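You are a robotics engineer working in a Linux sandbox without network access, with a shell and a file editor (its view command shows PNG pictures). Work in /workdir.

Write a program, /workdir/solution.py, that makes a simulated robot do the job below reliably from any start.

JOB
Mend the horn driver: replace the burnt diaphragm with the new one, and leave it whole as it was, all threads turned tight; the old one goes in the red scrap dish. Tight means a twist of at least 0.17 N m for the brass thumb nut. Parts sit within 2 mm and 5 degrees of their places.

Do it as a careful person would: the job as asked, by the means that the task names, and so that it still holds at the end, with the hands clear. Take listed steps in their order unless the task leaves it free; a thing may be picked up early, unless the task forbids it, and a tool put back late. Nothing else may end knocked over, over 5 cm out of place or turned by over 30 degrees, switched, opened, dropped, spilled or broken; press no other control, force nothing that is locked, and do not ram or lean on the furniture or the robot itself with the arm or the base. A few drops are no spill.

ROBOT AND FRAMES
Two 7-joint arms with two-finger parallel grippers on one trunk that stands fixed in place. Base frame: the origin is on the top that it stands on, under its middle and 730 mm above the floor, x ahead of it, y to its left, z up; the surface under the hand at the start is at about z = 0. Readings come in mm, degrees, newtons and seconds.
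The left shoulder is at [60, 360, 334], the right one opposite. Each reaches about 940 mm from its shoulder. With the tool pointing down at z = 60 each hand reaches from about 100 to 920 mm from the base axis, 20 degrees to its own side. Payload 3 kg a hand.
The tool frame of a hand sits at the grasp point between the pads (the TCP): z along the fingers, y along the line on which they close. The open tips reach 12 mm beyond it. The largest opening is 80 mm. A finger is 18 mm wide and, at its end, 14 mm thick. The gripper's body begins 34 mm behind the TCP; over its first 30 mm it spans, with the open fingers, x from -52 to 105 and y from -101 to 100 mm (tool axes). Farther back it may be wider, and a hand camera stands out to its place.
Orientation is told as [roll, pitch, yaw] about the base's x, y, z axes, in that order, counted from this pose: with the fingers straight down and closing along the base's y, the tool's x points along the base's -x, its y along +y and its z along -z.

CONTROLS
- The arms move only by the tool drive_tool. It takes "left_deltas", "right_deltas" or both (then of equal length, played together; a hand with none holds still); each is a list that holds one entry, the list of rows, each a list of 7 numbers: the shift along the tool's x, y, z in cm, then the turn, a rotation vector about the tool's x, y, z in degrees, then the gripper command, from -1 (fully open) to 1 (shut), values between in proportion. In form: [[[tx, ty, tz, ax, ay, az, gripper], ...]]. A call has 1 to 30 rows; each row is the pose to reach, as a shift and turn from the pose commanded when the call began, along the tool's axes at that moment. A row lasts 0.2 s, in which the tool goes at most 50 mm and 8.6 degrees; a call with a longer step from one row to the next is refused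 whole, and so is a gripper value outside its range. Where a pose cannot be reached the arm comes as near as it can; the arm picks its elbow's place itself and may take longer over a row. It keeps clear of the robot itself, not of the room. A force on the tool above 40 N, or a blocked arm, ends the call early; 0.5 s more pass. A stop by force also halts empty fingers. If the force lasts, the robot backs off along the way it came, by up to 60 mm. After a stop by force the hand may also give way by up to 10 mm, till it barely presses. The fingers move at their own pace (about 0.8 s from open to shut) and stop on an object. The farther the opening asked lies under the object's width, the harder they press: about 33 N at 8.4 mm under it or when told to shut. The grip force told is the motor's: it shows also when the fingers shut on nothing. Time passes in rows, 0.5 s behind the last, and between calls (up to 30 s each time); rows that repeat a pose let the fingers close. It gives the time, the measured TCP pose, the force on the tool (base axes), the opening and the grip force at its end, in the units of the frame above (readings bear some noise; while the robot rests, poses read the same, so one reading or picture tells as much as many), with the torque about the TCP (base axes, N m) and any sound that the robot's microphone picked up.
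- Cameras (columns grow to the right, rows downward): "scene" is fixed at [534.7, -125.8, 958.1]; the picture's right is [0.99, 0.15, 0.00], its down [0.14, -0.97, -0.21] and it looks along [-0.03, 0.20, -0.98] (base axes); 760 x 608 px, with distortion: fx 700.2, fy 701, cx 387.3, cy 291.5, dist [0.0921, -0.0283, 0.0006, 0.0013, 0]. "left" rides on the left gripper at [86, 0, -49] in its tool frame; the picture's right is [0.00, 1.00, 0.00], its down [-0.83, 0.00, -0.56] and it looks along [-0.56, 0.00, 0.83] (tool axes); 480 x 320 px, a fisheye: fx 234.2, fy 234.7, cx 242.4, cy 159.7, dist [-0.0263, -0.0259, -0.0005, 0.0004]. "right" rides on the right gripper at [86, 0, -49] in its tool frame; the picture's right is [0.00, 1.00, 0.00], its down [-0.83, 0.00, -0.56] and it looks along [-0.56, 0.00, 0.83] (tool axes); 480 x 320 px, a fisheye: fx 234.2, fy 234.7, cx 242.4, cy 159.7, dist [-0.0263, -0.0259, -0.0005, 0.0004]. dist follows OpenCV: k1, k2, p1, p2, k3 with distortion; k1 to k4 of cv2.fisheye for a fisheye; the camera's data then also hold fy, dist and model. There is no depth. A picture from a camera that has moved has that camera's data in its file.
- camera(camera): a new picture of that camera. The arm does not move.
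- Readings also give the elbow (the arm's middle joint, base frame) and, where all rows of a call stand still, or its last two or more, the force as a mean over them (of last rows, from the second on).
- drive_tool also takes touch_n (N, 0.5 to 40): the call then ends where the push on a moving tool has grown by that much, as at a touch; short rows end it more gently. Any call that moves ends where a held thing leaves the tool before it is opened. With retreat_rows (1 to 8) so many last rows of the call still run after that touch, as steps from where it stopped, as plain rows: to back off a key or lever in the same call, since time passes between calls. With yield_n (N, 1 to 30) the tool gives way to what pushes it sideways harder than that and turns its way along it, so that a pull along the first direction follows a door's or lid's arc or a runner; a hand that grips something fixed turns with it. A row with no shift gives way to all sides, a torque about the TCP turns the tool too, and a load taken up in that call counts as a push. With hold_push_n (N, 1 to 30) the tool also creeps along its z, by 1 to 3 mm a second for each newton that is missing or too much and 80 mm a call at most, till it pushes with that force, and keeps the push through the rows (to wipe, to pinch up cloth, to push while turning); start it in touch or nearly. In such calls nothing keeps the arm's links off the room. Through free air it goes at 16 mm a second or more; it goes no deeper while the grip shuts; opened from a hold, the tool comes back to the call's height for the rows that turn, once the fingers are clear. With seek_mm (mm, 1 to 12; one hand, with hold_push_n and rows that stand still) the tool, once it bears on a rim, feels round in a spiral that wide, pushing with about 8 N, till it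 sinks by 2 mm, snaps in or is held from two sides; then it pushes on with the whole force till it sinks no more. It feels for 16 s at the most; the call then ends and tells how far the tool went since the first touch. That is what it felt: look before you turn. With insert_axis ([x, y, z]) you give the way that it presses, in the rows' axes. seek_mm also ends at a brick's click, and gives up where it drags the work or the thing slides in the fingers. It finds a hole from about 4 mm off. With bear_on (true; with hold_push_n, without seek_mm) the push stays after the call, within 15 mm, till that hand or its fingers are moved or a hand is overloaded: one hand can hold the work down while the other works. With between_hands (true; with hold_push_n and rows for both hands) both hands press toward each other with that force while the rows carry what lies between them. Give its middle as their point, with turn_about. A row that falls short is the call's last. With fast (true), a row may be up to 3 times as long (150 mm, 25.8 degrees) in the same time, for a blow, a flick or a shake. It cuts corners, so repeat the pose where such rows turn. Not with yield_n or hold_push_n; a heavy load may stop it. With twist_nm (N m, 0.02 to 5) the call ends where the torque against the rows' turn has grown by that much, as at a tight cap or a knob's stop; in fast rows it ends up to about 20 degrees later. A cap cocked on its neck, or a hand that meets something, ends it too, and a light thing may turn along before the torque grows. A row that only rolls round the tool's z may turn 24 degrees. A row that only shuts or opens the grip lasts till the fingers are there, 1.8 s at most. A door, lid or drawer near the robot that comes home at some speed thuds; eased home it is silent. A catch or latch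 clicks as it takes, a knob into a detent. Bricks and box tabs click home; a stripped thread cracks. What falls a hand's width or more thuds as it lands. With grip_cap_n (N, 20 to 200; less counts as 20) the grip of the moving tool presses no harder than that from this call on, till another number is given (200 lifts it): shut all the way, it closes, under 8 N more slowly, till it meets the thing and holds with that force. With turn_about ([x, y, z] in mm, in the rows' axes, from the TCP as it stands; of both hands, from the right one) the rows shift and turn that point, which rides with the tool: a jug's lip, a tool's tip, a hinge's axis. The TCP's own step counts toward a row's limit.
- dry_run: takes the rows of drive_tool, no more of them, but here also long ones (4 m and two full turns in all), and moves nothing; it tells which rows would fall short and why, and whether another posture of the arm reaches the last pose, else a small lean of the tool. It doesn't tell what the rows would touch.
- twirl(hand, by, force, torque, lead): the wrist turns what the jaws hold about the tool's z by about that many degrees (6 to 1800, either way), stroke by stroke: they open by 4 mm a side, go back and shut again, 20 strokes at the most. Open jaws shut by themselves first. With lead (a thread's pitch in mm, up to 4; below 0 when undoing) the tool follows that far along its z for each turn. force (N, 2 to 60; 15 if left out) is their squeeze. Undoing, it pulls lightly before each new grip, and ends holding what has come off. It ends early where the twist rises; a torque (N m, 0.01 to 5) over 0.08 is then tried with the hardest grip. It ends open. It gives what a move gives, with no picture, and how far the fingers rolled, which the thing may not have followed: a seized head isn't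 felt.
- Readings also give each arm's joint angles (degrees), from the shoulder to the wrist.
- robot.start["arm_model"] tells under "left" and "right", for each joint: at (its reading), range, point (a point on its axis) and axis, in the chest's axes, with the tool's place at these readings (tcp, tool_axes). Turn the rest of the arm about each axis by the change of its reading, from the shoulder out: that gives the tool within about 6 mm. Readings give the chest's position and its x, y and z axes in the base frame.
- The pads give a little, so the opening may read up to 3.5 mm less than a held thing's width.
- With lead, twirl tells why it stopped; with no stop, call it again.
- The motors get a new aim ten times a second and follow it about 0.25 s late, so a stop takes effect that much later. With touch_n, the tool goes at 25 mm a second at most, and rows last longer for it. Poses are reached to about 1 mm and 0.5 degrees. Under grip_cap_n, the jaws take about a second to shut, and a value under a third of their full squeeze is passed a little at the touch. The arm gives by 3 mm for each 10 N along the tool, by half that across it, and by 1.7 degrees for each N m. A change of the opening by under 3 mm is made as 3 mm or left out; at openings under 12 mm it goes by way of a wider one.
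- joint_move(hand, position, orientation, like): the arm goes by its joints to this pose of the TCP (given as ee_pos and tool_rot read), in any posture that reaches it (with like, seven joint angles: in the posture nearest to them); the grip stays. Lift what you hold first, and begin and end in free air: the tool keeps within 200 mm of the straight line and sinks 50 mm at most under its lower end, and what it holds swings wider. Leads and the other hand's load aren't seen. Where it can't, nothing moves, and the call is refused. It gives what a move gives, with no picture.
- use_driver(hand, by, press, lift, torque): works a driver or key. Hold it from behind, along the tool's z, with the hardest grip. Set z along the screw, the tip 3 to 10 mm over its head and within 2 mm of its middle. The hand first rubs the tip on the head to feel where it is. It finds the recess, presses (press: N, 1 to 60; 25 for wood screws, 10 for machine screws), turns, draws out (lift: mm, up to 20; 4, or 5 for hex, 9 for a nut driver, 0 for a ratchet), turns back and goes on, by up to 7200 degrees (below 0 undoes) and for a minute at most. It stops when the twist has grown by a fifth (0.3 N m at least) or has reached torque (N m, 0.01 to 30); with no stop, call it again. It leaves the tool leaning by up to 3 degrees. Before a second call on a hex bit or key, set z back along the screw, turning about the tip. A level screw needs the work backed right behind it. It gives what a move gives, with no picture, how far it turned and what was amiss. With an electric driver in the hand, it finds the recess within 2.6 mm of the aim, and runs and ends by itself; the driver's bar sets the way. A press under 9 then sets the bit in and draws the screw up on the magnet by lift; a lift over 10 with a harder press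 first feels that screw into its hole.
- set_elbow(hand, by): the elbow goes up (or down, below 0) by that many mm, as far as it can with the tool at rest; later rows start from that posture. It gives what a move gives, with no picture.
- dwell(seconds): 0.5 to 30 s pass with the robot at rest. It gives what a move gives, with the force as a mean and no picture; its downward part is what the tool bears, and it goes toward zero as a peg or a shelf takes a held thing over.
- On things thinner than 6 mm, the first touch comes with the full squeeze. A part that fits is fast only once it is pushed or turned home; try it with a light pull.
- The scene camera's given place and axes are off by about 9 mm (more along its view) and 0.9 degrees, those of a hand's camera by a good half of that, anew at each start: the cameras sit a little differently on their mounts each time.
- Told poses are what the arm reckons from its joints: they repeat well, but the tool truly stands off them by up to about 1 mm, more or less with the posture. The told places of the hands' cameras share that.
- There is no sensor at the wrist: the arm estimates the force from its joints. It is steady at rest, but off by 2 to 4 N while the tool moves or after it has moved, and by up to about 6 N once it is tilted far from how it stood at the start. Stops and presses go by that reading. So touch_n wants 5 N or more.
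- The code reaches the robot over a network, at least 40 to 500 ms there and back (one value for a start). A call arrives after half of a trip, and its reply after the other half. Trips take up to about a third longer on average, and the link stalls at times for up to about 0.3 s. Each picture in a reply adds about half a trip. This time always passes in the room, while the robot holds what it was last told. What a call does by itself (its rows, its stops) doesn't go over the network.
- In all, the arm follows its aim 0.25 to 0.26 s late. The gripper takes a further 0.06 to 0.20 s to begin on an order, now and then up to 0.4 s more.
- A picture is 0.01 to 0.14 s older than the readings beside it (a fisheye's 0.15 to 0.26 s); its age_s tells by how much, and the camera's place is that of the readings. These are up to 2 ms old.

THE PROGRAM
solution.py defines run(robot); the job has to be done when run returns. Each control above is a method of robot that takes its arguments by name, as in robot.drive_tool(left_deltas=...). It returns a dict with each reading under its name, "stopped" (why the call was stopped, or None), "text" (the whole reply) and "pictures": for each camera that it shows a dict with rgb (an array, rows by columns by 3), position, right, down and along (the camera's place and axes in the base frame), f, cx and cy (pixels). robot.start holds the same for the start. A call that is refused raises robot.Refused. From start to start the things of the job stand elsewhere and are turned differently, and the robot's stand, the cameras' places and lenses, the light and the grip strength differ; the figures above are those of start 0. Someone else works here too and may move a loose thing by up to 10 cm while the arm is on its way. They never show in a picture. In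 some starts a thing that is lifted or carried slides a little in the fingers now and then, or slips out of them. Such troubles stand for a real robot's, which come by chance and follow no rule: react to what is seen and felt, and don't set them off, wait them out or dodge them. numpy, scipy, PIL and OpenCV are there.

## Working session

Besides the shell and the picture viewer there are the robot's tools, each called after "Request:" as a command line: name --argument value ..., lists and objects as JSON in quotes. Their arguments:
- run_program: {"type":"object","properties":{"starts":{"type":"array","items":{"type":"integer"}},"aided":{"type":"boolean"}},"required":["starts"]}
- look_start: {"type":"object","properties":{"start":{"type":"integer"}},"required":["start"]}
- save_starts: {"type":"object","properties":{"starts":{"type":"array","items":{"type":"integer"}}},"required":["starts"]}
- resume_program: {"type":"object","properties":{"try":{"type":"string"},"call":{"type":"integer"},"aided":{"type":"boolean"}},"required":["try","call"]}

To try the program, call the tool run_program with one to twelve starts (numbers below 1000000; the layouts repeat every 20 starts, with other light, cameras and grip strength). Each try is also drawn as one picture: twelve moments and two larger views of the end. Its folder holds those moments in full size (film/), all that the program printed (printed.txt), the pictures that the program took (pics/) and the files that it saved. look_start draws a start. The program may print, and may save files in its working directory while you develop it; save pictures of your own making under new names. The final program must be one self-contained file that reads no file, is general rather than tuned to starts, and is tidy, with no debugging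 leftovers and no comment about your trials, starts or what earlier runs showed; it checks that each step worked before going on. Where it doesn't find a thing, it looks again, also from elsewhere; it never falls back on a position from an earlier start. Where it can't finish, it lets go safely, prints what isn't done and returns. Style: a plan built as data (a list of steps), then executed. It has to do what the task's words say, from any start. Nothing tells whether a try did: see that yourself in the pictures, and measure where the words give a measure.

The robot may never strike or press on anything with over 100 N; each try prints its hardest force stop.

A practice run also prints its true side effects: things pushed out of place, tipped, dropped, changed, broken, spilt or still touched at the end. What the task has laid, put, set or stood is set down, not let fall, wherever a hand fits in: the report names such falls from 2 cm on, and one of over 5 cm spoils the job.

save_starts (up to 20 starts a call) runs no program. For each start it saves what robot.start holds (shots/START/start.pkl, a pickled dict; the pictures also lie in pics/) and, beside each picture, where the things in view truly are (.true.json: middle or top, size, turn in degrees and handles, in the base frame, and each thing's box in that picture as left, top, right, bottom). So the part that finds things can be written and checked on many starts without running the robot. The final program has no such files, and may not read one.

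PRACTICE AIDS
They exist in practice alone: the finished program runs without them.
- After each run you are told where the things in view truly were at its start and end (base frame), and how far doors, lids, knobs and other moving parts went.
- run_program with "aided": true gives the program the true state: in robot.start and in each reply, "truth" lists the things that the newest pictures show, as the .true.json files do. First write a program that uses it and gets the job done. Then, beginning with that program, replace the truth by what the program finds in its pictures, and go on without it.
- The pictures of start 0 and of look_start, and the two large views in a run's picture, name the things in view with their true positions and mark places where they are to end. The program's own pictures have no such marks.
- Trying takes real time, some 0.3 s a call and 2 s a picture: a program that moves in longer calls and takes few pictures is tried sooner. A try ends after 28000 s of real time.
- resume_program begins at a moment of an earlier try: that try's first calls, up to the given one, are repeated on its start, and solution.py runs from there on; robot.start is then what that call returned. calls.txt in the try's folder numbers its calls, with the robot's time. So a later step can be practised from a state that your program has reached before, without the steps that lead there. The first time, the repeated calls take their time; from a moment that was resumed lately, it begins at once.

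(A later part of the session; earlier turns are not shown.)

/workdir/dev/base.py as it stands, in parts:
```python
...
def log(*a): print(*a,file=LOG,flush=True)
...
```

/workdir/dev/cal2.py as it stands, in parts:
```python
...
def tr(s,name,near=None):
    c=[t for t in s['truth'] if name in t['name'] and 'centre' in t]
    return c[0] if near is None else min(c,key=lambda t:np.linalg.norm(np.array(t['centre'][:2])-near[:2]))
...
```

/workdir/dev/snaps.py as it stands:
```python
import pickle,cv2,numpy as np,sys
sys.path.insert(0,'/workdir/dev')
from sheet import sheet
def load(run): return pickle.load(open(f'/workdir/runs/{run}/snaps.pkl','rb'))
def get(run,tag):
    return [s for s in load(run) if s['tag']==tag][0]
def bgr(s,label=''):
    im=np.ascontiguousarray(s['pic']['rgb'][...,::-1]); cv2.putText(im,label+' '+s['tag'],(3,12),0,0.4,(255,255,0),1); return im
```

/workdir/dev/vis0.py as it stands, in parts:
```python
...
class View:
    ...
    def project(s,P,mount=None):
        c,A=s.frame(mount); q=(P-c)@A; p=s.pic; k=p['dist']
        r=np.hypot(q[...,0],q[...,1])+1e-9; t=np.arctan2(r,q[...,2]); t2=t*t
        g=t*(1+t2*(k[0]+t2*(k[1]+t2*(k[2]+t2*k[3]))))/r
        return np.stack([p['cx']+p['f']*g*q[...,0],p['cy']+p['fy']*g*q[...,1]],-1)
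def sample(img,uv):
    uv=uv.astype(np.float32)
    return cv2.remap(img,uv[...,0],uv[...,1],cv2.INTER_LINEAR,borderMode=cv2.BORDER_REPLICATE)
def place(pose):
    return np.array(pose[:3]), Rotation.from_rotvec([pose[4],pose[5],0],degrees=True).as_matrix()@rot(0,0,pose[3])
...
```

View /workdir/pics/s.png

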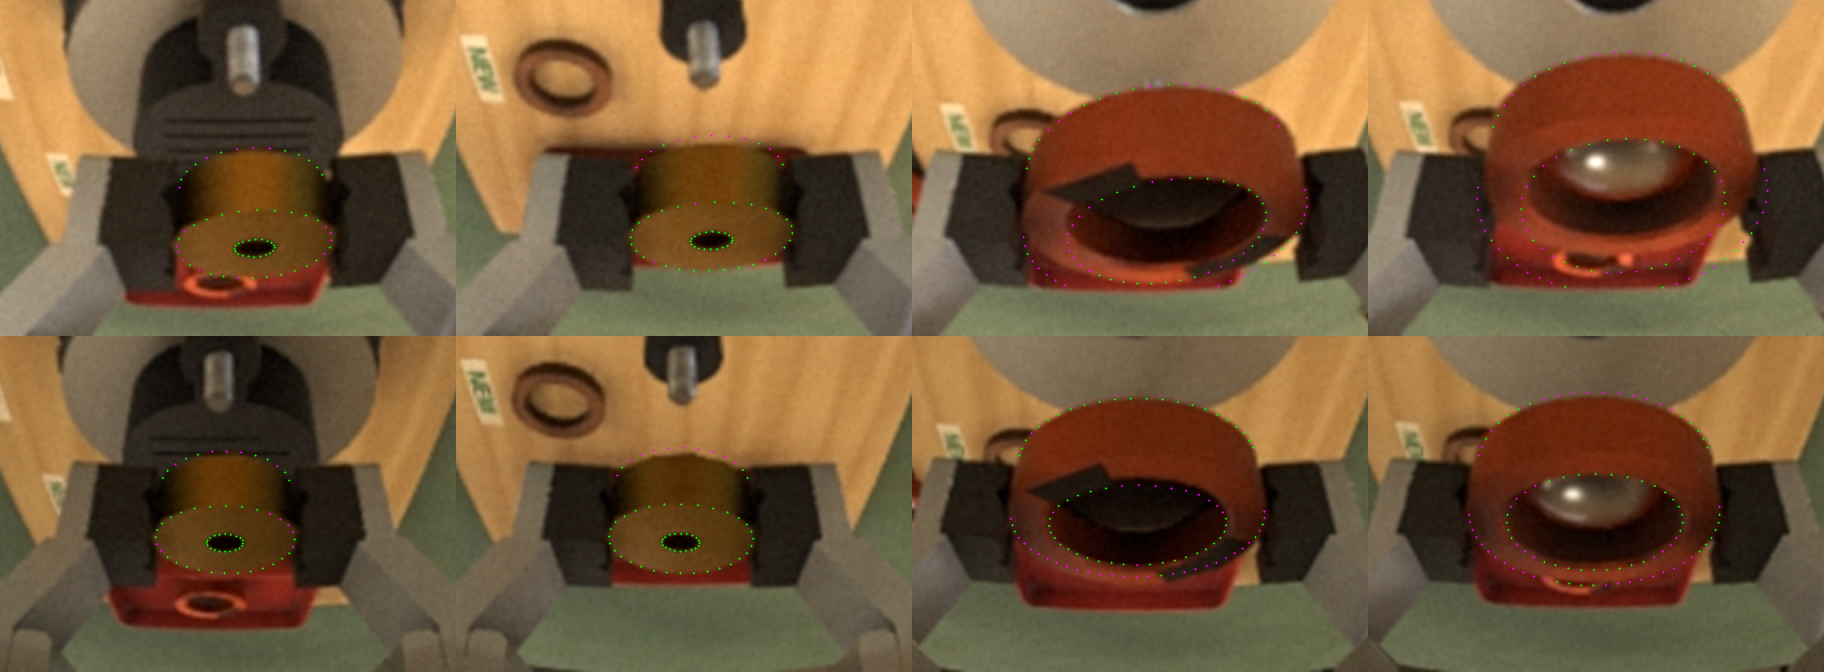

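```bash
cd /workdir/dev; cat > col.py <<'EOF'
from cal2 import *
import json
M=pickle.load(open('mounts2.pkl','rb'))
U=np.array([.7071,.7071,0]); Vv=np.array([-.7071,.7071,0])
def col(v,P):
    uv=v.project(np.array(P))[None]
    return np.array([np.median(sample(v.ch[k],uv)) for k in('red','yellow','light')])
def ring(c,r,z): a=np.arange(0,6.28,.3); return np.stack([c[0]+r*np.cos(a),c[1]+r*np.sin(a),z+0*a],1)
rows={}
for r in runs:
    G={s['tag']:s for s in load(r)}; V=lambda t:View(G[t],M[r]); C=np.array([417,7,0.])
    def add(k,tag,P):
        v=V(tag); rows.setdefault(k,[]).append(col(v,P)-(w if k!='wood' else 0))
    w=col(V('cal0'),np.r_[ring(C,85,9)]); add('wood','cal0',ring(C,85,9))
    add('wood park','pad view back',ring(tr(G['pad view back'],'pad')['centre'],35,9))
    add('wood new','dish view',ring(C+100*U,15,9))
    add('green','cal0',ring(C+150*Vv,15,0)); add('green2','new v3',ring(C+180*U-170*Vv,15,0))
    add('nut','cal0',ring(C-39*U,8,93)); add('nut park','n1 view back',ring(tr(G['n1 view back'],'nut',np.array([222,-117]))['centre'],8,23))
    add('cover','cal0',ring(C,15,79)); add('cover park','cover view back',ring(tr(G['cover view back'],'cover')['centre'],15,33))
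    add('plate','empty view',ring(C,30,55)); add('pad','pad view',ring(C,10,75)); add('pad park','pad view back',ring(tr(G['pad view back'],'pad')['centre'],10,21))
    add('burnt','burnt view',ring(C,18.7,66)); add('burnt dome','burnt view',ring(C,6,60)); add('new','new in',ring(C,18.7,66)); add('new dome','new in',ring(C,6,60))
    d=tr(G['dish view2'],'dish')['centre']; add('dish','dish view2',ring(d,25,13)); add('stand','empty view',ring([541,60],17,16))
    add('floor','new far',ring([800,-500],50,-730))
for k,a in rows.items(): a=np.array(a); print('%-10s'%k,'red',a[:,0],'yel',a[:,1],'L',a[:,2])
# wood / green in the scene camera over the 20 starts
o=[]
for i in range(20):
    p=pickle.load(open(f'../shots/{i}/start.pkl','rb'))['pictures']['scene']; L=np.log(cv2.GaussianBlur(p['rgb'].astype(np.float32),(0,0),1)+5)
    def c(P):
        q=(P-p['position'])@np.array([p['right'],p['down'],p['along']]).T; uv=q[:,:2]/q[:,2:]*p['f']+[p['cx'],p['cy']]; l=np.median(sample(L,uv[None])[0],0); return [l[0]-l[1],l[1]-l[2],l[1]]
    o.append(c(ring(C+60*U+75*Vv,12,9))+c(ring(C+150*U+150*Vv,12,0))+c(ring(C,12,79)))
o=np.array(o); print('scene wood/green/cover'); print(o.min(0)); print(np.median(o,0)); print(o.max(0))
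EOF
python3 col.py
```

```text
wood       red [0.29 0.31 0.33 0.32 0.3  0.3 ] yel [0.51 0.55 0.53 0.49 0.56 0.51] L [5.07 4.8  4.78 4.82 4.65 4.93]
wood park  red [-0.    0.01 -0.01 -0.   -0.01  0.01] yel [-0.03 -0.01 -0.01  0.   -0.02 -0.01] L [-0.23 -0.11 -0.12 -0.25 -0.1  -0.08]
wood new   red [-0.   -0.01 -0.02  0.01 -0.01 -0.01] yel [ 0.    0.01  0.01 -0.02  0.01  0.  ] L [0.15 0.16 0.09 0.01 0.16 0.13]
green      red [-0.33 -0.34 -0.36 -0.34 -0.36 -0.34] yel [-0.21 -0.19 -0.21 -0.22 -0.24 -0.2 ] L [-0.27 -0.32 -0.4  -0.24 -0.33 -0.32]
green2     red [-0.36 -0.37 -0.38 -0.37 -0.38 -0.35] yel [-0.22 -0.23 -0.22 -0.21 -0.21 -0.2 ] L [-0.54 -0.35 -0.43 -0.67 -0.39 -0.45]
nut        red [0.16 0.14 0.11 0.13 0.12 0.14] yel [0.55 0.59 0.55 0.57 0.58 0.55] L [-0.61 -0.63 -0.64 -0.53 -0.61 -0.6 ]
nut park   red [0.16 0.14 0.12 0.14 0.11 0.14] yel [0.61 0.61 0.62 0.62 0.59 0.58] L [-0.93 -0.93 -0.95 -0.84 -0.71 -0.87]
cover      red [-0.13 -0.15 -0.17 -0.15 -0.17 -0.16] yel [-0.34 -0.35 -0.35 -0.33 -0.35 -0.34] L [-0.92 -0.95 -0.92 -0.87 -0.9  -0.9 ]
cover park red [-0.15 -0.17 -0.18 -0.15 -0.19 -0.16] yel [-0.38 -0.35 -0.36 -0.32 -0.36 -0.35] L [-1.28 -1.23 -1.17 -1.31 -1.14 -1.28]
plate      red [-0.11 -0.14 -0.16 -0.14 -0.16 -0.13] yel [-0.24 -0.27 -0.28 -0.24 -0.27 -0.27] L [-0.19 -0.16 -0.21 -0.05 -0.04 -0.11]
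pad        red [-0.13 -0.13 -0.13 -0.13 -0.13 -0.12] yel [-0.25 -0.24 -0.23 -0.21 -0.23 -0.23] L [-0.14 -0.04  0.04 -0.3   0.14  0.01]
pad park   red [-0.14 -0.13 -0.14 -0.14 -0.14 -0.13] yel [-0.26 -0.23 -0.23 -0.22 -0.24 -0.23] L [-0.15 -0.03  0.05 -0.14  0.01  0.06]
burnt      red [0.6  0.6  0.58 0.55 0.58 0.6 ] yel [0.14 0.14 0.08 0.08 0.12 0.11] L [-0.57 -0.42 -0.39 -0.59 -0.34 -0.42]
burnt dome red [0.13 0.14 0.07 0.2  0.14 0.12] yel [-0.14 -0.15 -0.16 -0.14 -0.2  -0.14] L [-1.83 -1.76 -1.71 -1.94 -1.64 -1.72]
new        red [ 0.58  0.63  0.62  0.59  0.61 -0.13] yel [ 0.11  0.18  0.19  0.14  0.18 -0.27] L [-0.38 -0.34 -0.35 -0.54 -0.29 -0.21]
new dome   red [-0.06 -0.09 -0.12 -0.08 -0.09 -0.15] yel [-0.24 -0.26 -0.27 -0.22 -0.25 -0.28] L [-0.2  -0.24 -0.11 -0.23 -0.11 -0.5 ]
dish       red [0.74 0.75 0.73 0.59 0.72 0.75] yel [-0.22 -0.23 -0.25 -0.25 -0.22 -0.24] L [-0.47 -0.47 -0.37 -0.3  -0.33 -0.43]
stand      red [0.13 0.15 0.15 0.15 0.12 0.56] yel [-0.02 -0.07 -0.1  -0.03 -0.04  0.12] L [-0.52 -0.47 -0.57 -0.5  -0.37 -0.66]
floor      red [-0.35 -0.37 -0.37 -0.37 -0.37 -0.35] yel [-0.23 -0.21 -0.21 -0.19 -0.21 -0.21] L [-0.47 -0.21 -0.27 -0.58 -0.3  -0.42]
scene wood/green/cover
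[ 0.28  0.49  4.67 -0.07  0.17  4.31  0.09  0.13  3.72]
[ 0.3   0.56  4.94 -0.03  0.35  4.66  0.17  0.22  3.99]
[0.41 0.63 5.13 0.13 0.41 5.27 0.29 0.4  4.32]
```

Request:
save_starts --starts '[100,101,102,103,104,105,106,107,108,109,110,111,112,113,114,115,116,117,118,119]'

```text
shots/100: start.pkl, pics/000_scene.true.json, pics/000_right.true.json, pics/000_left.true.json
shots/101: start.pkl, pics/000_scene.true.json, pics/000_right.true.json, pics/000_left.true.json
shots/102: start.pkl, pics/000_scene.true.json, pics/000_right.true.json, pics/000_left.true.json
shots/103: start.pkl, pics/000_scene.true.json, pics/000_right.true.json, pics/000_left.true.json
shots/104: start.pkl, pics/000_scene.true.json, pics/000_right.true.json, pics/000_left.true.json
shots/105: start.pkl, pics/000_scene.true.json, pics/000_right.true.json, pics/000_left.true.json
shots/106: start.pkl, pics/000_scene.true.json, pics/000_right.true.json, pics/000_left.true.json
shots/107: start.pkl, pics/000_scene.true.json, pics/000_right.true.json, pics/000_left.true.json
shots/108: start.pkl, pics/000_scene.true.json, pics/000_right.true.json, pics/000_left.true.json
shots/109: start.pkl, pics/000_scene.true.json, pics/000_right.true.json, pics/000_left.true.json
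shots/110: start.pkl, pics/000_scene.true.json, pics/000_right.true.json, pics/000_left.true.json
shots/111: start.pkl, pics/000_scene.true.json, pics/000_right.true.json, pics/000_left.true.json
shots/112: start.pkl, pics/000_scene.true.json, pics/000_right.true.json, pics/000_left.true.json
shots/113: start.pkl, pics/000_scene.true.json, pics/000_right.true.json, pics/000_left.true.json
shots/114: start.pkl, pics/000_scene.true.json, pics/000_right.true.json, pics/000_left.true.json
shots/115: start.pkl, pics/000_scene.true.json, pics/000_right.true.json, pics/000_left.true.json
shots/116: start.pkl, pics/000_scene.true.json, pics/000_right.true.json, pics/000_left.true.json
shots/117: start.pkl, pics/000_scene.true.json, pics/000_right.true.json, pics/000_left.true.json
shots/118: start.pkl, pics/000_scene.true.json, pics/000_right.true.json, pics/000_left.true.json
shots/119: start.pkl, pics/000_scene.true.json, pics/000_right.true.json, pics/000_left.true.json
```

```bash
cd /workdir; cat > dev/p1_vision.py <<'EOF'
"""Replace the burnt diaphragm of the horn driver, working with the right hand.

Lengths are in mm, angles in degrees. A pose is [x, y, z, yaw, lean_x, lean_y]:
a place, a turn about the upright axis, then a lean (a rotation vector about the
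base's x and y). A part's pose is that of the middle of its foot; the hand's is
that of its grasp point, with x ahead (away from its camera), y along the jaws
and z up.
"""
from dataclasses import dataclass, replace

import cv2
import numpy as np
from scipy.optimize import least_squares
from scipy.spatial.transform import Rotation

X, Y, Z, YAW, LEAN_X, LEAN_Y = range(6)
TOOL_AXES = np.diag([-1.0, 1.0, -1.0])


class Trouble(Exception):
    """Something did not go as planned; the step may be tried again."""


# ---------------------------------------------------------------- geometry

def axes_of(pose):
    lean = Rotation.from_rotvec([pose[LEAN_X], pose[LEAN_Y], 0], degrees=True)
    return (lean * Rotation.from_euler("z", pose[YAW], degrees=True)).as_matrix()


def to_base(pose, points):
    return np.asarray(points, float) @ axes_of(pose).T + pose[:3]


def to_local(pose, points):
    return (np.asarray(points, float) - pose[:3]) @ axes_of(pose)


def upright(place, z, yaw):
    return np.array([place[X], place[Y], z, yaw, 0.0, 0.0])


def shifted(pose, x=0.0, y=0.0, z=0.0):
    """The pose moved along its own axes."""
    return np.r_[to_base(pose, [x, y, z]), pose[3:]]


def turned_to(pose, yaw):
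    return np.r_[pose[:3], yaw, pose[4:]]


def apart(a, b):
    return np.hypot(a[X] - b[X], a[Y] - b[Y])


def tilt_of(pose):
    return np.hypot(pose[LEAN_X], pose[LEAN_Y])


def nearest_turn(yaw, wanted, period):
    return wanted + (yaw - wanted + period / 2) % period - period / 2


def grid_around(place, radius, step):
    ticks = np.arange(-radius, radius + step / 2, step)
    return np.stack(np.meshgrid(place[X] + ticks, place[Y] + ticks), -1)


def at_height(grid, z):
    return np.concatenate([grid, np.broadcast_to(z, grid.shape[:-1])[..., None]], -1)


# ---------------------------------------------------------------- the things

# A colour is told by three tones: log(R/G), log(G/B) and log brightness.
WOOD_TONES = np.array([0.31, 0.54, 4.9])
GREY_TONES = np.array([-0.135, -0.25])
# The span of each tone for each material, counted from the board's wood.
MATERIALS = {
    "wood": ((-0.08, 0.08), (-0.12, 0.15), (-1.0, 1.0)),
    "mat": ((-0.60, -0.26), (-0.45, -0.05), (-1.5, 1.0)),
    "brass": ((-0.10, 0.35), (0.28, 2.00), (-2.0, 1.0)),
    "ring": ((0.40, 1.00), (-0.04, 0.45), (-1.5, 1.0)),
    "dish": ((0.33, 1.30), (-0.50, -0.08), (-1.8, 1.0)),
    "felt": ((-0.21, -0.06), (-0.36, -0.14), (-0.6, 1.0)),
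    "black": ((-0.28, 0.00), (-0.60, -0.17), (-3.0, -0.6)),
    "grey": ((-0.26, -0.04), (-0.60, -0.15), (-3.0, 1.0)),
}


@dataclass(frozen=True)
class Shape:
    """What a thing looks like, in its own frame."""
    patches: tuple      # rings of colour: material, z, inner and outer radius, weight
    rims: tuple = ()    # round edges: x, y, radius, z, side seen, channel, its sign inside
    solids: tuple = ()  # cylinders that hide edges: x, y, radius, bottom, top
    period: float = 0   # the turn after which it looks the same; 0 if it is round
    least: float = 0.4  # the colour score from which a place is worth a closer look


@dataclass(frozen=True)
class Kind:
    """A loose part: its looks, how it is held and where it sits in the driver."""
    shape: Shape
    radius: float
    height: float
    grip_z: float        # the grasp point over its foot
    seat_z: float        # its foot over the table when it rests in the driver
    entry_z: float       # its foot where it first meets the driver
    squash: float = 0.0  # how far a soft part is pinched


BOARD_TOP, BOARD_HALF, BOARD_MIDDLE = 9.0, (275.0, 110.0), (0.0, -5.0)
DISH_FLOOR, DISH_RIM, DISH_HALF = 13.0, 31.0, (47.5, 65.0)
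PLATE_TOP, COVER_TOP, STUD_TOP, STUD_X = 55.0, 79.0, 92.0, 39.0
THREAD_PITCH, THREAD_TURNS = 1.0, 6.0
STUDS = (-STUD_X, STUD_X)

MAGNET = Shape(
    patches=(("grey", PLATE_TOP, 25, 44, 0.5), ("wood", BOARD_TOP, 85, 100, 0.5)),
    rims=((0, 0, 48.1, 54.7, "far", "tint", -1), (0, 0, 48.1, 54.7, "near", "light", 1),
          *((x, y, 2.75, 17.5, "all", "light", 1) for x in (-44, 44) for y in (-44, 44))),
    solids=((0, 0, 48, 17, PLATE_TOP), (0, 0, 27, PLATE_TOP, COVER_TOP),
            *((x, 0, 9, PLATE_TOP, COVER_TOP) for x in STUDS),
            *((x, 0, 12, COVER_TOP, 93) for x in STUDS)),
    period=90, least=0.65)
WHOLE_DRIVER = replace(
    MAGNET, period=180,
    rims=(*MAGNET.rims, (0, 0, 26.85, 78.7, "far", "light", -1),
          *((x, 0, 12.2, 93, "far", "yellow", 1) for x in STUDS),
          *((x, 0, 3.25, 93, "all", "light", -1) for x in STUDS)))
DISH = Shape(patches=(("dish", 22, 26, 42, 1.0), ("dish", 22, 88, 98, -1.0)), least=0.5)

NUT = Kind(
    Shape(patches=(("brass", 10, 4, 11, 1.0), ("brass", 10, 19, 25, -1.0)),
          rims=((0, 0, 12.15, 14, "far", "yellow", 1), (0, 0, 3.15, 14, "all", "light", -1),
                (0, 0, 12.0, 3, "near", "yellow", 1)), least=0.3),
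    radius=12.2, height=14, grip_z=13.5,
    seat_z=COVER_TOP + THREAD_PITCH * THREAD_TURNS, entry_z=STUD_TOP)
COVER = Kind(
    Shape(patches=(("black", 18, 0, 24, 1.0), ("black", 18, 36, 50, -1.0)),
          rims=((0, 0, 26.8, 24, "far", "light", -1), (0, 0, 26.8, 0, "near", "light", -1),
                *((x, 0, 8.85, 24, "far", "light", -1) for x in STUDS),
                *((x, 0, 8.85, 0, "near", "light", -1) for x in STUDS),
                *((x, 0, 3.2, 24, "all", "light", -1) for x in STUDS)),
          solids=((0, 0, 26.8, 0, 24.6),
                  *((x * k, 0, r, 0, 24.6) for x in STUDS for k, r in ((1, 8.8), (0.75, 8.5)))),
          period=180),
    radius=26.8, height=24, grip_z=15, seat_z=PLATE_TOP, entry_z=STUD_TOP)
PAD = Kind(
    Shape(patches=(("felt", 9, 0, 17, 1.0), ("felt", 9, 26, 32, -0.6)),
          rims=((0, 0, 20.1, 12, "far", "tint", -1), (0, 0, 20.1, 3.5, "near", "tint", -1))),
    radius=20.1, height=12, grip_z=15.5, seat_z=63, entry_z=66, squash=8)
DIAPHRAGM = Kind(
    Shape(patches=(("ring", 13, 13, 21, 1.0), ("ring", 13, 29, 35, -1.0)),
          rims=((0, 0, 22, 17, "far", "warm", 1), (0, 0, 22, 5, "near", "warm", 1),
                (0, 0, 15.4, 17, "all", None, 1)), least=0.3),
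    radius=22, height=17, grip_z=18.5, seat_z=49, entry_z=PLATE_TOP)

# The hand: how far its tips reach, and the edge of a tip as its camera sees it.
TIP_REACH = 12.0
FINGER_HALF, TIP_EDGE_Z = 9.0, -8.9
BODY_X, BODY_HALF, BODY_Z = (-105.0, 52.0), 101.0, 34.0


# ---------------------------------------------------------------- seeing

def sample(image, pixels):
    pixels = pixels.astype(np.float32)
    return cv2.remap(image, pixels[..., 0], pixels[..., 1], cv2.INTER_LINEAR,
                     borderMode=cv2.BORDER_REPLICATE)


class Camera:
    """What has been learnt about a camera: its true seat, and the wood's colour in it."""

    def __init__(self):
        self.mount = np.zeros(6)
        self.wood = None

    def balance(self, tones):
        """The tones counted from those of the board."""
        some = tones[::3, ::3].reshape(-1, 3)
        widths = (0.15, 0.10, 0.07, 0.05) if self.wood is None else (0.06, 0.04)
        wood = WOOD_TONES if self.wood is None else self.wood
        for width in widths:
            alike = np.linalg.norm(some[:, :2] - wood[:2], axis=1) < width
            if alike.mean() > 0.015:
                wood = self.wood = np.median(some[alike], axis=0)
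        return (tones - wood).astype(np.float32)


class View:
    """One picture, with the hand's pose, opening and load if it is from the hand's camera."""

    def __init__(self, picture, camera, hand=None, opening=0.0, load=None):
        self.picture, self.camera = picture, camera
        self.hand, self.opening, self.load = hand, opening, load
        axes = np.array([picture["right"], picture["down"], picture["along"]], float).T
        self.axes = Rotation.from_matrix(axes).as_matrix()
        self.rgb = cv2.GaussianBlur(picture["rgb"].astype(np.float32), (0, 0), 0.6)
        red, green, blue = np.log(self.rgb + 5).transpose(2, 0, 1)
        light = np.log(self.rgb.mean(2) + 5)
        self.tones = camera.balance(np.dstack([red - green, green - blue, light]))
        tint = np.linalg.norm(self.tones[..., :2] - GREY_TONES, axis=2).astype(np.float32)
        self.channels = {"yellow": green - blue, "warm": red - blue, "light": light, "tint": tint}

    def frame(self):
        mount = self.camera.mount
        turn = Rotation.from_rotvec(mount[3:], degrees=True).as_matrix()
        return self.picture["position"] + self.axes @ mount[:3], self.axes @ turn

    def project(self, points):
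        eye, axes = self.frame()
        x, y, z = np.moveaxis((points - eye) @ axes, -1, 0)
        picture, k = self.picture, self.picture["dist"]
        if picture["model"] == "fisheye":
            side = np.hypot(x, y) + 1e-9
            angle = np.arctan2(side, z)
            gain = angle * np.polyval([k[3], k[2], k[1], k[0], 1], angle ** 2) / side
        else:
            gain = np.polyval([k[4], k[1], k[0], 1], np.minimum((x * x + y * y) / z ** 2, 1)) / z
        return np.stack([picture["cx"] + picture["f"] * gain * x,
                         picture["cy"] + picture["fy"] * gain * y], -1)

    def sees(self, points):
        """Which points lie in the picture and are not behind the fingers or their load."""
        height, width = self.rgb.shape[:2]
        pixels = self.project(points)
        seen = np.all((pixels > 3) & (pixels < (width - 4, height - 4)), -1)
        if self.hand is None:
            return seen
        seen &= np.linalg.norm(pixels - (width / 2, height / 2), axis=-1) < 0.47 * width
        eye = to_local(self.hand, self.frame()[0])
        rays = to_local(self.hand, points) - eye

        def crossing(x):
            share = (x - eye[X]) / np.maximum(rays[..., X], 1e-6)
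            return share < 1, eye[Y] + share * rays[..., Y], eye[Z] + share * rays[..., Z]

        for x in (-FINGER_HALF, FINGER_HALF):
            behind, y, z = crossing(x)
            seen &= ~(behind & (z > TIP_EDGE_Z - 2) & (np.abs(y) > self.opening / 2 - 1))
        seen &= crossing(0.0)[2] < 18
        if self.load is not None:
            seen &= crossing(-self.load[0])[2] < -self.load[1]
        return seen

    def share_of(self, material, points):
        """How much each point of a grid looks like the material, from 0 to 1."""
        tones = sample(self.tones, self.project(points))
        low, high = np.array(MATERIALS[material]).T
        inside = np.minimum(tones - low, high - tones) / (0.06, 0.08, 0.3)
        return (np.clip(inside + 0.5, 0, 1).prod(-1) * self.sees(points)).astype(np.float32)


def spots(view, shape, place, radius, level):
    """Places near the given one where the colours suit a thing whose foot is at that level."""
    step = 2.0 if radius < 250 else 3.0
    grid = grid_around(place, radius + max(patch[3] for patch in shape.patches), step)
    score = np.zeros(grid.shape[:2], np.float32)
    for material, z, inner, outer, weight in shape.patches:
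        distance = np.linalg.norm(grid_around((0, 0), step * np.ceil(outer / step), step), axis=-1)
        ring = ((distance >= inner) & (distance <= outer)).astype(np.float32)
        share = view.share_of(material, at_height(grid, level + z))
        score += weight * cv2.filter2D(share, -1, ring / ring.sum())
    score[np.linalg.norm(grid - place[:2], axis=-1) > radius] = 0
    found = []
    while score.max() > shape.least and len(found) < 5:
        best = grid.reshape(-1, 2)[score.argmax()]
        found.append((score.max(), upright(best, level, 0.0)))
        score[np.linalg.norm(grid - best, axis=-1) < 2 * shape.patches[0][3]] = 0
    return found


def outline(shape, eye):
    """Points on the rims in sight from the eye, their outward normals and their rims' numbers."""
    points, normals, numbers = [], [], []
    for number, (x, y, radius, z, side, _, _) in enumerate(shape.rims):
        angles = np.linspace(0, 2 * np.pi, int(np.clip(2.5 * radius, 20, 90)), endpoint=False)
        normal = np.stack([np.cos(angles), np.sin(angles), 0 * angles], 1)
        point = np.array([x, y, z]) + radius * normal
        near = ((eye - point) * normal).sum(1) > 0
        keep = {"near": near, "far": ~near, "all": near | ~near}[side]
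        for solid in shape.solids if side != "all" or z < shape.solids[0][4] - 1 else ():
            keep = keep & ~blocked(point + 0.8 * normal, eye, solid)
        points.append(point[keep])
        normals.append(normal[keep])
        numbers.append(np.full(keep.sum(), number))
    return np.concatenate(points), np.concatenate(normals), np.concatenate(numbers)


def blocked(points, eye, solid):
    x, y, radius, bottom, top = solid
    rays, start = eye - points, points[:, :2] - (x, y)
    low, high = (np.clip((z - points[:, Z]) / rays[:, Z], 0, 1) for z in (bottom, top))
    closest = -(start * rays[:, :2]).sum(1) / ((rays[:, :2] ** 2).sum(1) + 1e-9)
    passing = start + np.clip(closest, low, high)[:, None] * rays[:, :2]
    return (np.linalg.norm(passing, axis=1) < radius) & (points[:, Z] < top - 0.5)


class Edges:
    """The edges that a picture shows within reach (in pixels) of where model points should be."""

    def __init__(self, view, pose, points, tangents, normals, cues, reach):
        self.view, self.points = view, points
        pixels = view.project(to_base(pose, points))
        along = view.project(to_base(pose, points + 0.1 * tangents)) - pixels
        along /= np.linalg.norm(along, axis=1)[:, None] + 1e-12
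        across = along[:, ::-1] * (1, -1)
        outward = view.project(to_base(pose, points + 0.1 * normals)) - pixels
        across *= np.sign((outward * across).sum(1))[:, None]
        steps = np.arange(-reach - 3, reach + 3.25, 0.5)
        lines = pixels[:, None] + across[:, None] * steps[:, None]

        def profile(image, rows):
            return sum(sample(image, lines[rows] + k * along[rows, None]) for k in (-1, 0, 1)) / 3

        every = np.arange(len(points))
        slope = np.linalg.norm(np.gradient(profile(view.rgb, every), 0.5, axis=1), axis=2)
        contrast = slope / 60
        for name, image in view.channels.items():
            rows = [row for row in every if cues[row][0] == name]
            if rows:
                values = profile(image, rows) * np.array([[cues[row][1]] for row in rows])
                contrast[rows, 2:-2] = values[:, :-4] - values[:, 4:]
        nearness = np.exp(-0.5 * (steps / (0.8 * reach)) ** 2) * (np.abs(steps) <= reach)
        best = np.clip((contrast * nearness).argmax(1), 6, len(steps) - 7)
        strength = contrast[every, best]
        window = np.arange(-2, 3)
        best = best + slope[every[:, None], best[:, None] + window].argmax(1) - 2
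        peak = slope[every[:, None], best[:, None] + window]
        peak = peak - peak.min(1)[:, None] + 1e-6
        self.offsets = steps[best] + 0.5 * (peak @ window) / peak.sum(1)
        self.found, self.across = pixels + across * self.offsets[:, None], across
        self.weights = np.clip(strength / 0.15, 0, 1) * (strength > 0.05)

    def misfit(self, pose):
        gaps = self.view.project(to_base(pose, self.points)) - self.found
        return (gaps * self.across).sum(1) * self.weights

    def hits(self, within):
        return (np.abs(self.offsets) < within) & (self.weights > 0)


def edges_of(views, shape, pose, reach, pinch=1.0):
    """The edges of a thing in each view that shows some of it; pinch narrows it along its y."""
    result = []
    for view in views:
        points, normals, numbers = outline(shape, to_local(pose, view.frame()[0]))
        tangents = np.cross((0, 0, 1), normals) * (1, pinch, 1)
        points = points * (1, pinch, 1)
        seen = view.sees(to_base(pose, points))
        if seen.any():
            cues = [shape.rims[number][5:] for number in numbers[seen]]
            result.append(
                Edges(view, pose, points[seen], tangents[seen], normals[seen], cues, reach))
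    return result


def support(views, shape, pose, within=1.2, pinch=1.0):
    """The share of a thing's outline that shows where the pose puts it, in the poorest view."""
    edges = edges_of(views, shape, pose, within + 1, pinch)
    if len(edges) < len(views):
        return 0.0
    return min(each.hits(within).sum() / max(len(each.points), 30) for each in edges)


def solve(misfit, count, softness):
    """The change of so many numbers that makes the misfit least, heeding outliers little."""
    return least_squares(lambda change: np.r_[misfit(change), 0.01 * change], np.zeros(count),
                         loss="cauchy", f_scale=softness, max_nfev=12).x


def changed(pose, free, change):
    pose = np.array(pose, float)
    pose[list(free)] += change
    return pose


def fit(views, shape, pose, free, reaches=(8, 5, 3, 2)):
    """The pose that lays the thing's outline on the pictures; only the free numbers change."""
    for reach in reaches:
        edges = edges_of(views, shape, pose, reach)
        if edges:
            pose = changed(pose, free, solve(
                lambda change: np.concatenate(
                    [each.misfit(changed(pose, free, change)) for each in edges]),
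                len(free), reach / 4))
    return pose


def fit_turn(views, shape, pose, wanted_yaw):
    """Fit a thing that is not round: first its middle, then its turn, then both."""
    core = replace(shape, rims=tuple(rim for rim in shape.rims if rim[:2] == (0, 0)))
    pose = fit(views, core, pose, (X, Y, Z), (14, 9, 5, 3))
    yaws = wanted_yaw + np.arange(-shape.period / 2, shape.period / 2, 3.0)
    pose[YAW] = max(yaws, key=lambda yaw: support(views, shape, turned_to(pose, yaw), 2.5))
    return fit(views, shape, pose, (X, Y, Z, YAW), (5, 3, 2))


def fit_lying(views, shape, pose):
    """Fit a loose part, which may lean any way."""
    free = (X, Y, Z, LEAN_X, LEAN_Y) + ((YAW,) if shape.period else ())
    if shape.period:
        pose = fit_turn(views, shape, pose, pose[YAW])
    leans = [pose[4:]] + [25 * np.array([np.cos(a), np.sin(a)]) for a in np.arange(6) * np.pi / 3]
    middle = to_base(pose, (0, 0, shape.patches[0][1]))
    best, best_support = pose, -1.0
    for lean in leans:
        guess = shifted(np.r_[middle, pose[YAW], lean], z=-shape.patches[0][1])
        guess = fit(views, shape, fit(views, shape, guess, (X, Y, Z), (12, 7)), free, (6, 4, 3, 2))
        share = support(views, shape, guess)
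        if share > best_support + 0.03:
            best, best_support = guess, share
        if best_support > 0.75:
            break
    return best, best_support


def tip_edges(view, reach):
    """The edges of both fingertips, which tie the camera to the hand."""
    points = np.array([(-FINGER_HALF, side * (view.opening / 2 + y), TIP_EDGE_Z)
                       for side in (-1, 1) for y in np.arange(3.0, 8.5, 0.5)])
    tangents, normals = (np.tile(axis, (len(points), 1)) for axis in ((0, 1, 0), (0, 0, -1)))
    return Edges(view, view.hand, points, tangents, normals, [("light", -1)] * len(points), reach)


def calibrate(views, poses):
    """Learn the hand camera's seat from views of the whole driver, each with its own fit."""
    camera, pose, free = views[0].camera, poses[0], (X, Y, Z, YAW)
    for reach in (None, 5, 3, 2, 2):
        if reach is None:
            edges = [each for view, own in zip(views, poses)
                     for each in edges_of([view], WHOLE_DRIVER, own, 2)]
            tips = []
        else:
            edges = edges_of(views, WHOLE_DRIVER, pose, reach)
            tips = [tip_edges(view, 2 * reach) for view in views]
        mount = camera.mount

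        def misfit(change):
            camera.mount = mount + change[4:]
            return np.concatenate([each.misfit(changed(pose, free, change[:4])) for each in edges]
                                  + [each.misfit(each.view.hand) for each in tips]
                                  + [0.05 * camera.mount])

        change = solve(misfit, 10, (reach or 20) / 4)
        camera.mount, pose = mount + change[4:], changed(pose, free, change[:4])
    return pose


def dish_pose(view, place, level):
    """The dish as a whole red rectangle round the place, with y along its length; or None."""
    step, radius = 2.0, 150.0
    grid = at_height(grid_around(place, radius, step), level + DISH_RIM - 3)
    red = (view.share_of("dish", grid) > 0.4).astype(np.uint8)
    red = cv2.morphologyEx(red, cv2.MORPH_OPEN, np.ones((3, 3)))
    contours, _ = cv2.findContours(red, cv2.RETR_EXTERNAL, cv2.CHAIN_APPROX_SIMPLE)
    if not contours:
        return None
    middle, size, angle = cv2.minAreaRect(max(contours, key=cv2.contourArea))
    if np.abs(np.sort(size) * step - 2 * np.array(DISH_HALF)).max() > 16:
        return None
    return upright(grid[0, 0, :2] + step * np.array(middle), level,
                   angle if size[0] < size[1] else angle + 90)
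EOF
python3 - <<'EOF'
s=open('/workdir/dev/p1_vision.py').read()
s=s.replace('''        for solid in shape.solids if side != "all" or z < shape.solids[0][4] - 1 else ():
            keep = keep & ~blocked(point + 0.8 * normal, eye, solid)
''','''        beside = point + (0, 0, 1) if side == "all" else point + 0.8 * normal
        for solid in shape.solids:
            keep = keep & ~blocked(beside, eye, solid)
''')
open('/workdir/dev/p1_vision.py','w').write(s)
EOF
cd dev; cat > t1.py <<'EOF'
import pickle,sys,glob,time
from p1_vision import *
np.set_printoptions(suppress=True,precision=2,linewidth=170)
for d in sorted(glob.glob('../shots/*'),key=lambda d:int(d.split('/')[-1])):
    s=pickle.load(open(d+'/start.pkl','rb')); o=[]
    for c in ('scene','right'):
        cam=Camera(); hand=None if c=='scene' else upright(s['right_ee_pos'],s['right_ee_pos'][2],0)
        v=View(s['pictures'][c],cam,hand,80); f=spots(v,MAGNET,np.array([450,0.]),450,0)
        o.append('%s %s %s'%(c,cam.wood,[(round(float(a),2),int(apart(p,[417,7]))) for a,p in f]))
    print(d[9:],*o)
EOF
time python3 t1.py
```

```text
0 scene [0.3  0.57 4.99] [(0.87, 31), (0.71, 248)] right [0.28 0.57 4.79] [(0.77, 8)]
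1 scene [0.36 0.58 4.95] [(0.95, 20)] right [0.33 0.52 4.9 ] []
2 scene [0.28 0.47 4.98] [(0.87, 17)] right [0.29 0.5  5.14] []
3 scene [0.29 0.51 4.7 ] [(0.83, 4), (0.68, 190)] right [0.33 0.54 4.68] []
4 scene [0.3  0.53 4.81] [(0.93, 14), (0.75, 218)] right [0.3  0.54 4.81] []
5 scene [0.32 0.56 4.79] [(0.94, 7), (0.71, 303), (0.7, 183)] right [0.31 0.55 4.96] []
6 scene [0.29 0.53 4.91] [(0.96, 11), (0.77, 216)] right [0.31 0.54 4.95] [(0.68, 14)]
7 scene [0.45 0.54 4.43] [] right [0.29 0.54 4.85] [(0.75, 19)]
8 scene [0.31 0.57 4.91] [(0.94, 10)] right [0.27 0.53 5.03] []
9 scene [0.39 0.59 4.77] [(0.96, 23), (0.82, 163)] right [0.32 0.54 4.79] [(0.69, 10)]
10 scene [0.29 0.47 4.77] [(0.95, 23), (0.78, 189)] right [0.3  0.51 4.69] [(0.72, 5)]
11 scene [0.29 0.52 4.95] [(0.84, 22)] right [0.3  0.55 4.82] [(0.8, 4)]
12 scene [0.31 0.57 4.58] [(0.9, 17), (0.71, 197)] right [0.3  0.56 4.71] []
13 scene [0.31 0.54 4.86] [(0.94, 33)] right [0.29 0.5  4.81] []
14 scene [0.33 0.49 4.78] [(0.92, 19), (0.68, 249)] right [0.31 0.46 4.95] []
15 scene [0.3  0.49 4.96] [(0.89, 10)] right [0.29 0.5  4.81] []
16 scene [0.34 0.55 4.78] [(0.93, 8), (0.76, 246)] right [0.34 0.53 4.86] []
17 scene [0.29 0.5  5.  ] [(0.93, 16), (0.72, 195)] right [0.31 0.49 5.05] []
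18 scene [0.33 0.52 4.75] [(0.91, 38), (0.73, 138)] right [0.3  0.5  4.82] []
19 scene [0.31 0.53 4.9 ] [(0.95, 22)] right [0.3  0.51 4.77] []
100 scene [0.3  0.52 4.77] [(0.97, 35), (0.75, 261)] right [0.28 0.51 4.76] []
101 scene [0.31 0.55 4.9 ] [(0.83, 12)] right [0.36 0.56 4.81] []
102 scene [0.44 0.45 4.27] [] right [0.31 0.49 4.92] []
103 scene [0.32 0.54 4.73] [(0.87, 12), (0.7, 170)] right [0.31 0.56 4.83] []
104 scene [0.28 0.5  4.81] [(0.95, 22), (0.73, 159)] right [0.33 0.54 4.72] [(0.71, 8)]
105 scene [0.28 0.5  5.1 ] [(0.84, 8)] right [0.31 0.51 5.05] []
106 scene [0.32 0.45 4.76] [(0.95, 43), (0.69, 236)] right [0.29 0.49 4.99] []
107 scene [0.27 0.53 4.79] [(0.96, 4), (0.77, 218)] right [0.29 0.52 4.83] [(0.75, 6)]
108 scene [0.36 0.54 4.54] [(0.93, 30)] right [0.33 0.51 4.57] []
109 scene [0.44 0.5  4.64] [] right [0.3  0.52 4.96] [(0.82, 8)]
110 scene [0.45 0.53 4.65] [] right [0.45 0.52 4.88] []
111 scene [0.29 0.49 4.69] [(0.97, 4)] right [0.27 0.48 5.02] []
112 scene [0.35 0.56 4.7 ] [(0.91, 16)] right [0.33 0.56 4.71] [(0.72, 8)]
113 scene [0.28 0.52 4.92] [(0.79, 23)] right [0.3  0.53 4.88] []
114 scene [0.34 0.55 5.02] [(0.92, 17), (0.69, 228)] right [0.32 0.55 4.77] []
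115 scene [0.32 0.53 4.8 ] [(0.91, 21), (0.7, 176)] right [0.31 0.53 4.99] [(0.66, 11)]
116 scene [0.48 0.54 4.7 ] [] right [0.3  0.53 4.87] []
117 scene [0.34 0.53 5.04] [(0.93, 19)] right [0.32 0.49 4.97] []
118 scene [0.32 0.65 4.93] [(0.94, 22), (0.7, 219)] right [0.33 0.55 4.7 ] []
119 scene [0.31 0.51 4.95] [(0.83, 20)] right [0.33 0.37 4.97] []
real	0m12.368s
user	0m11.977s
sys	0m0.532s
```

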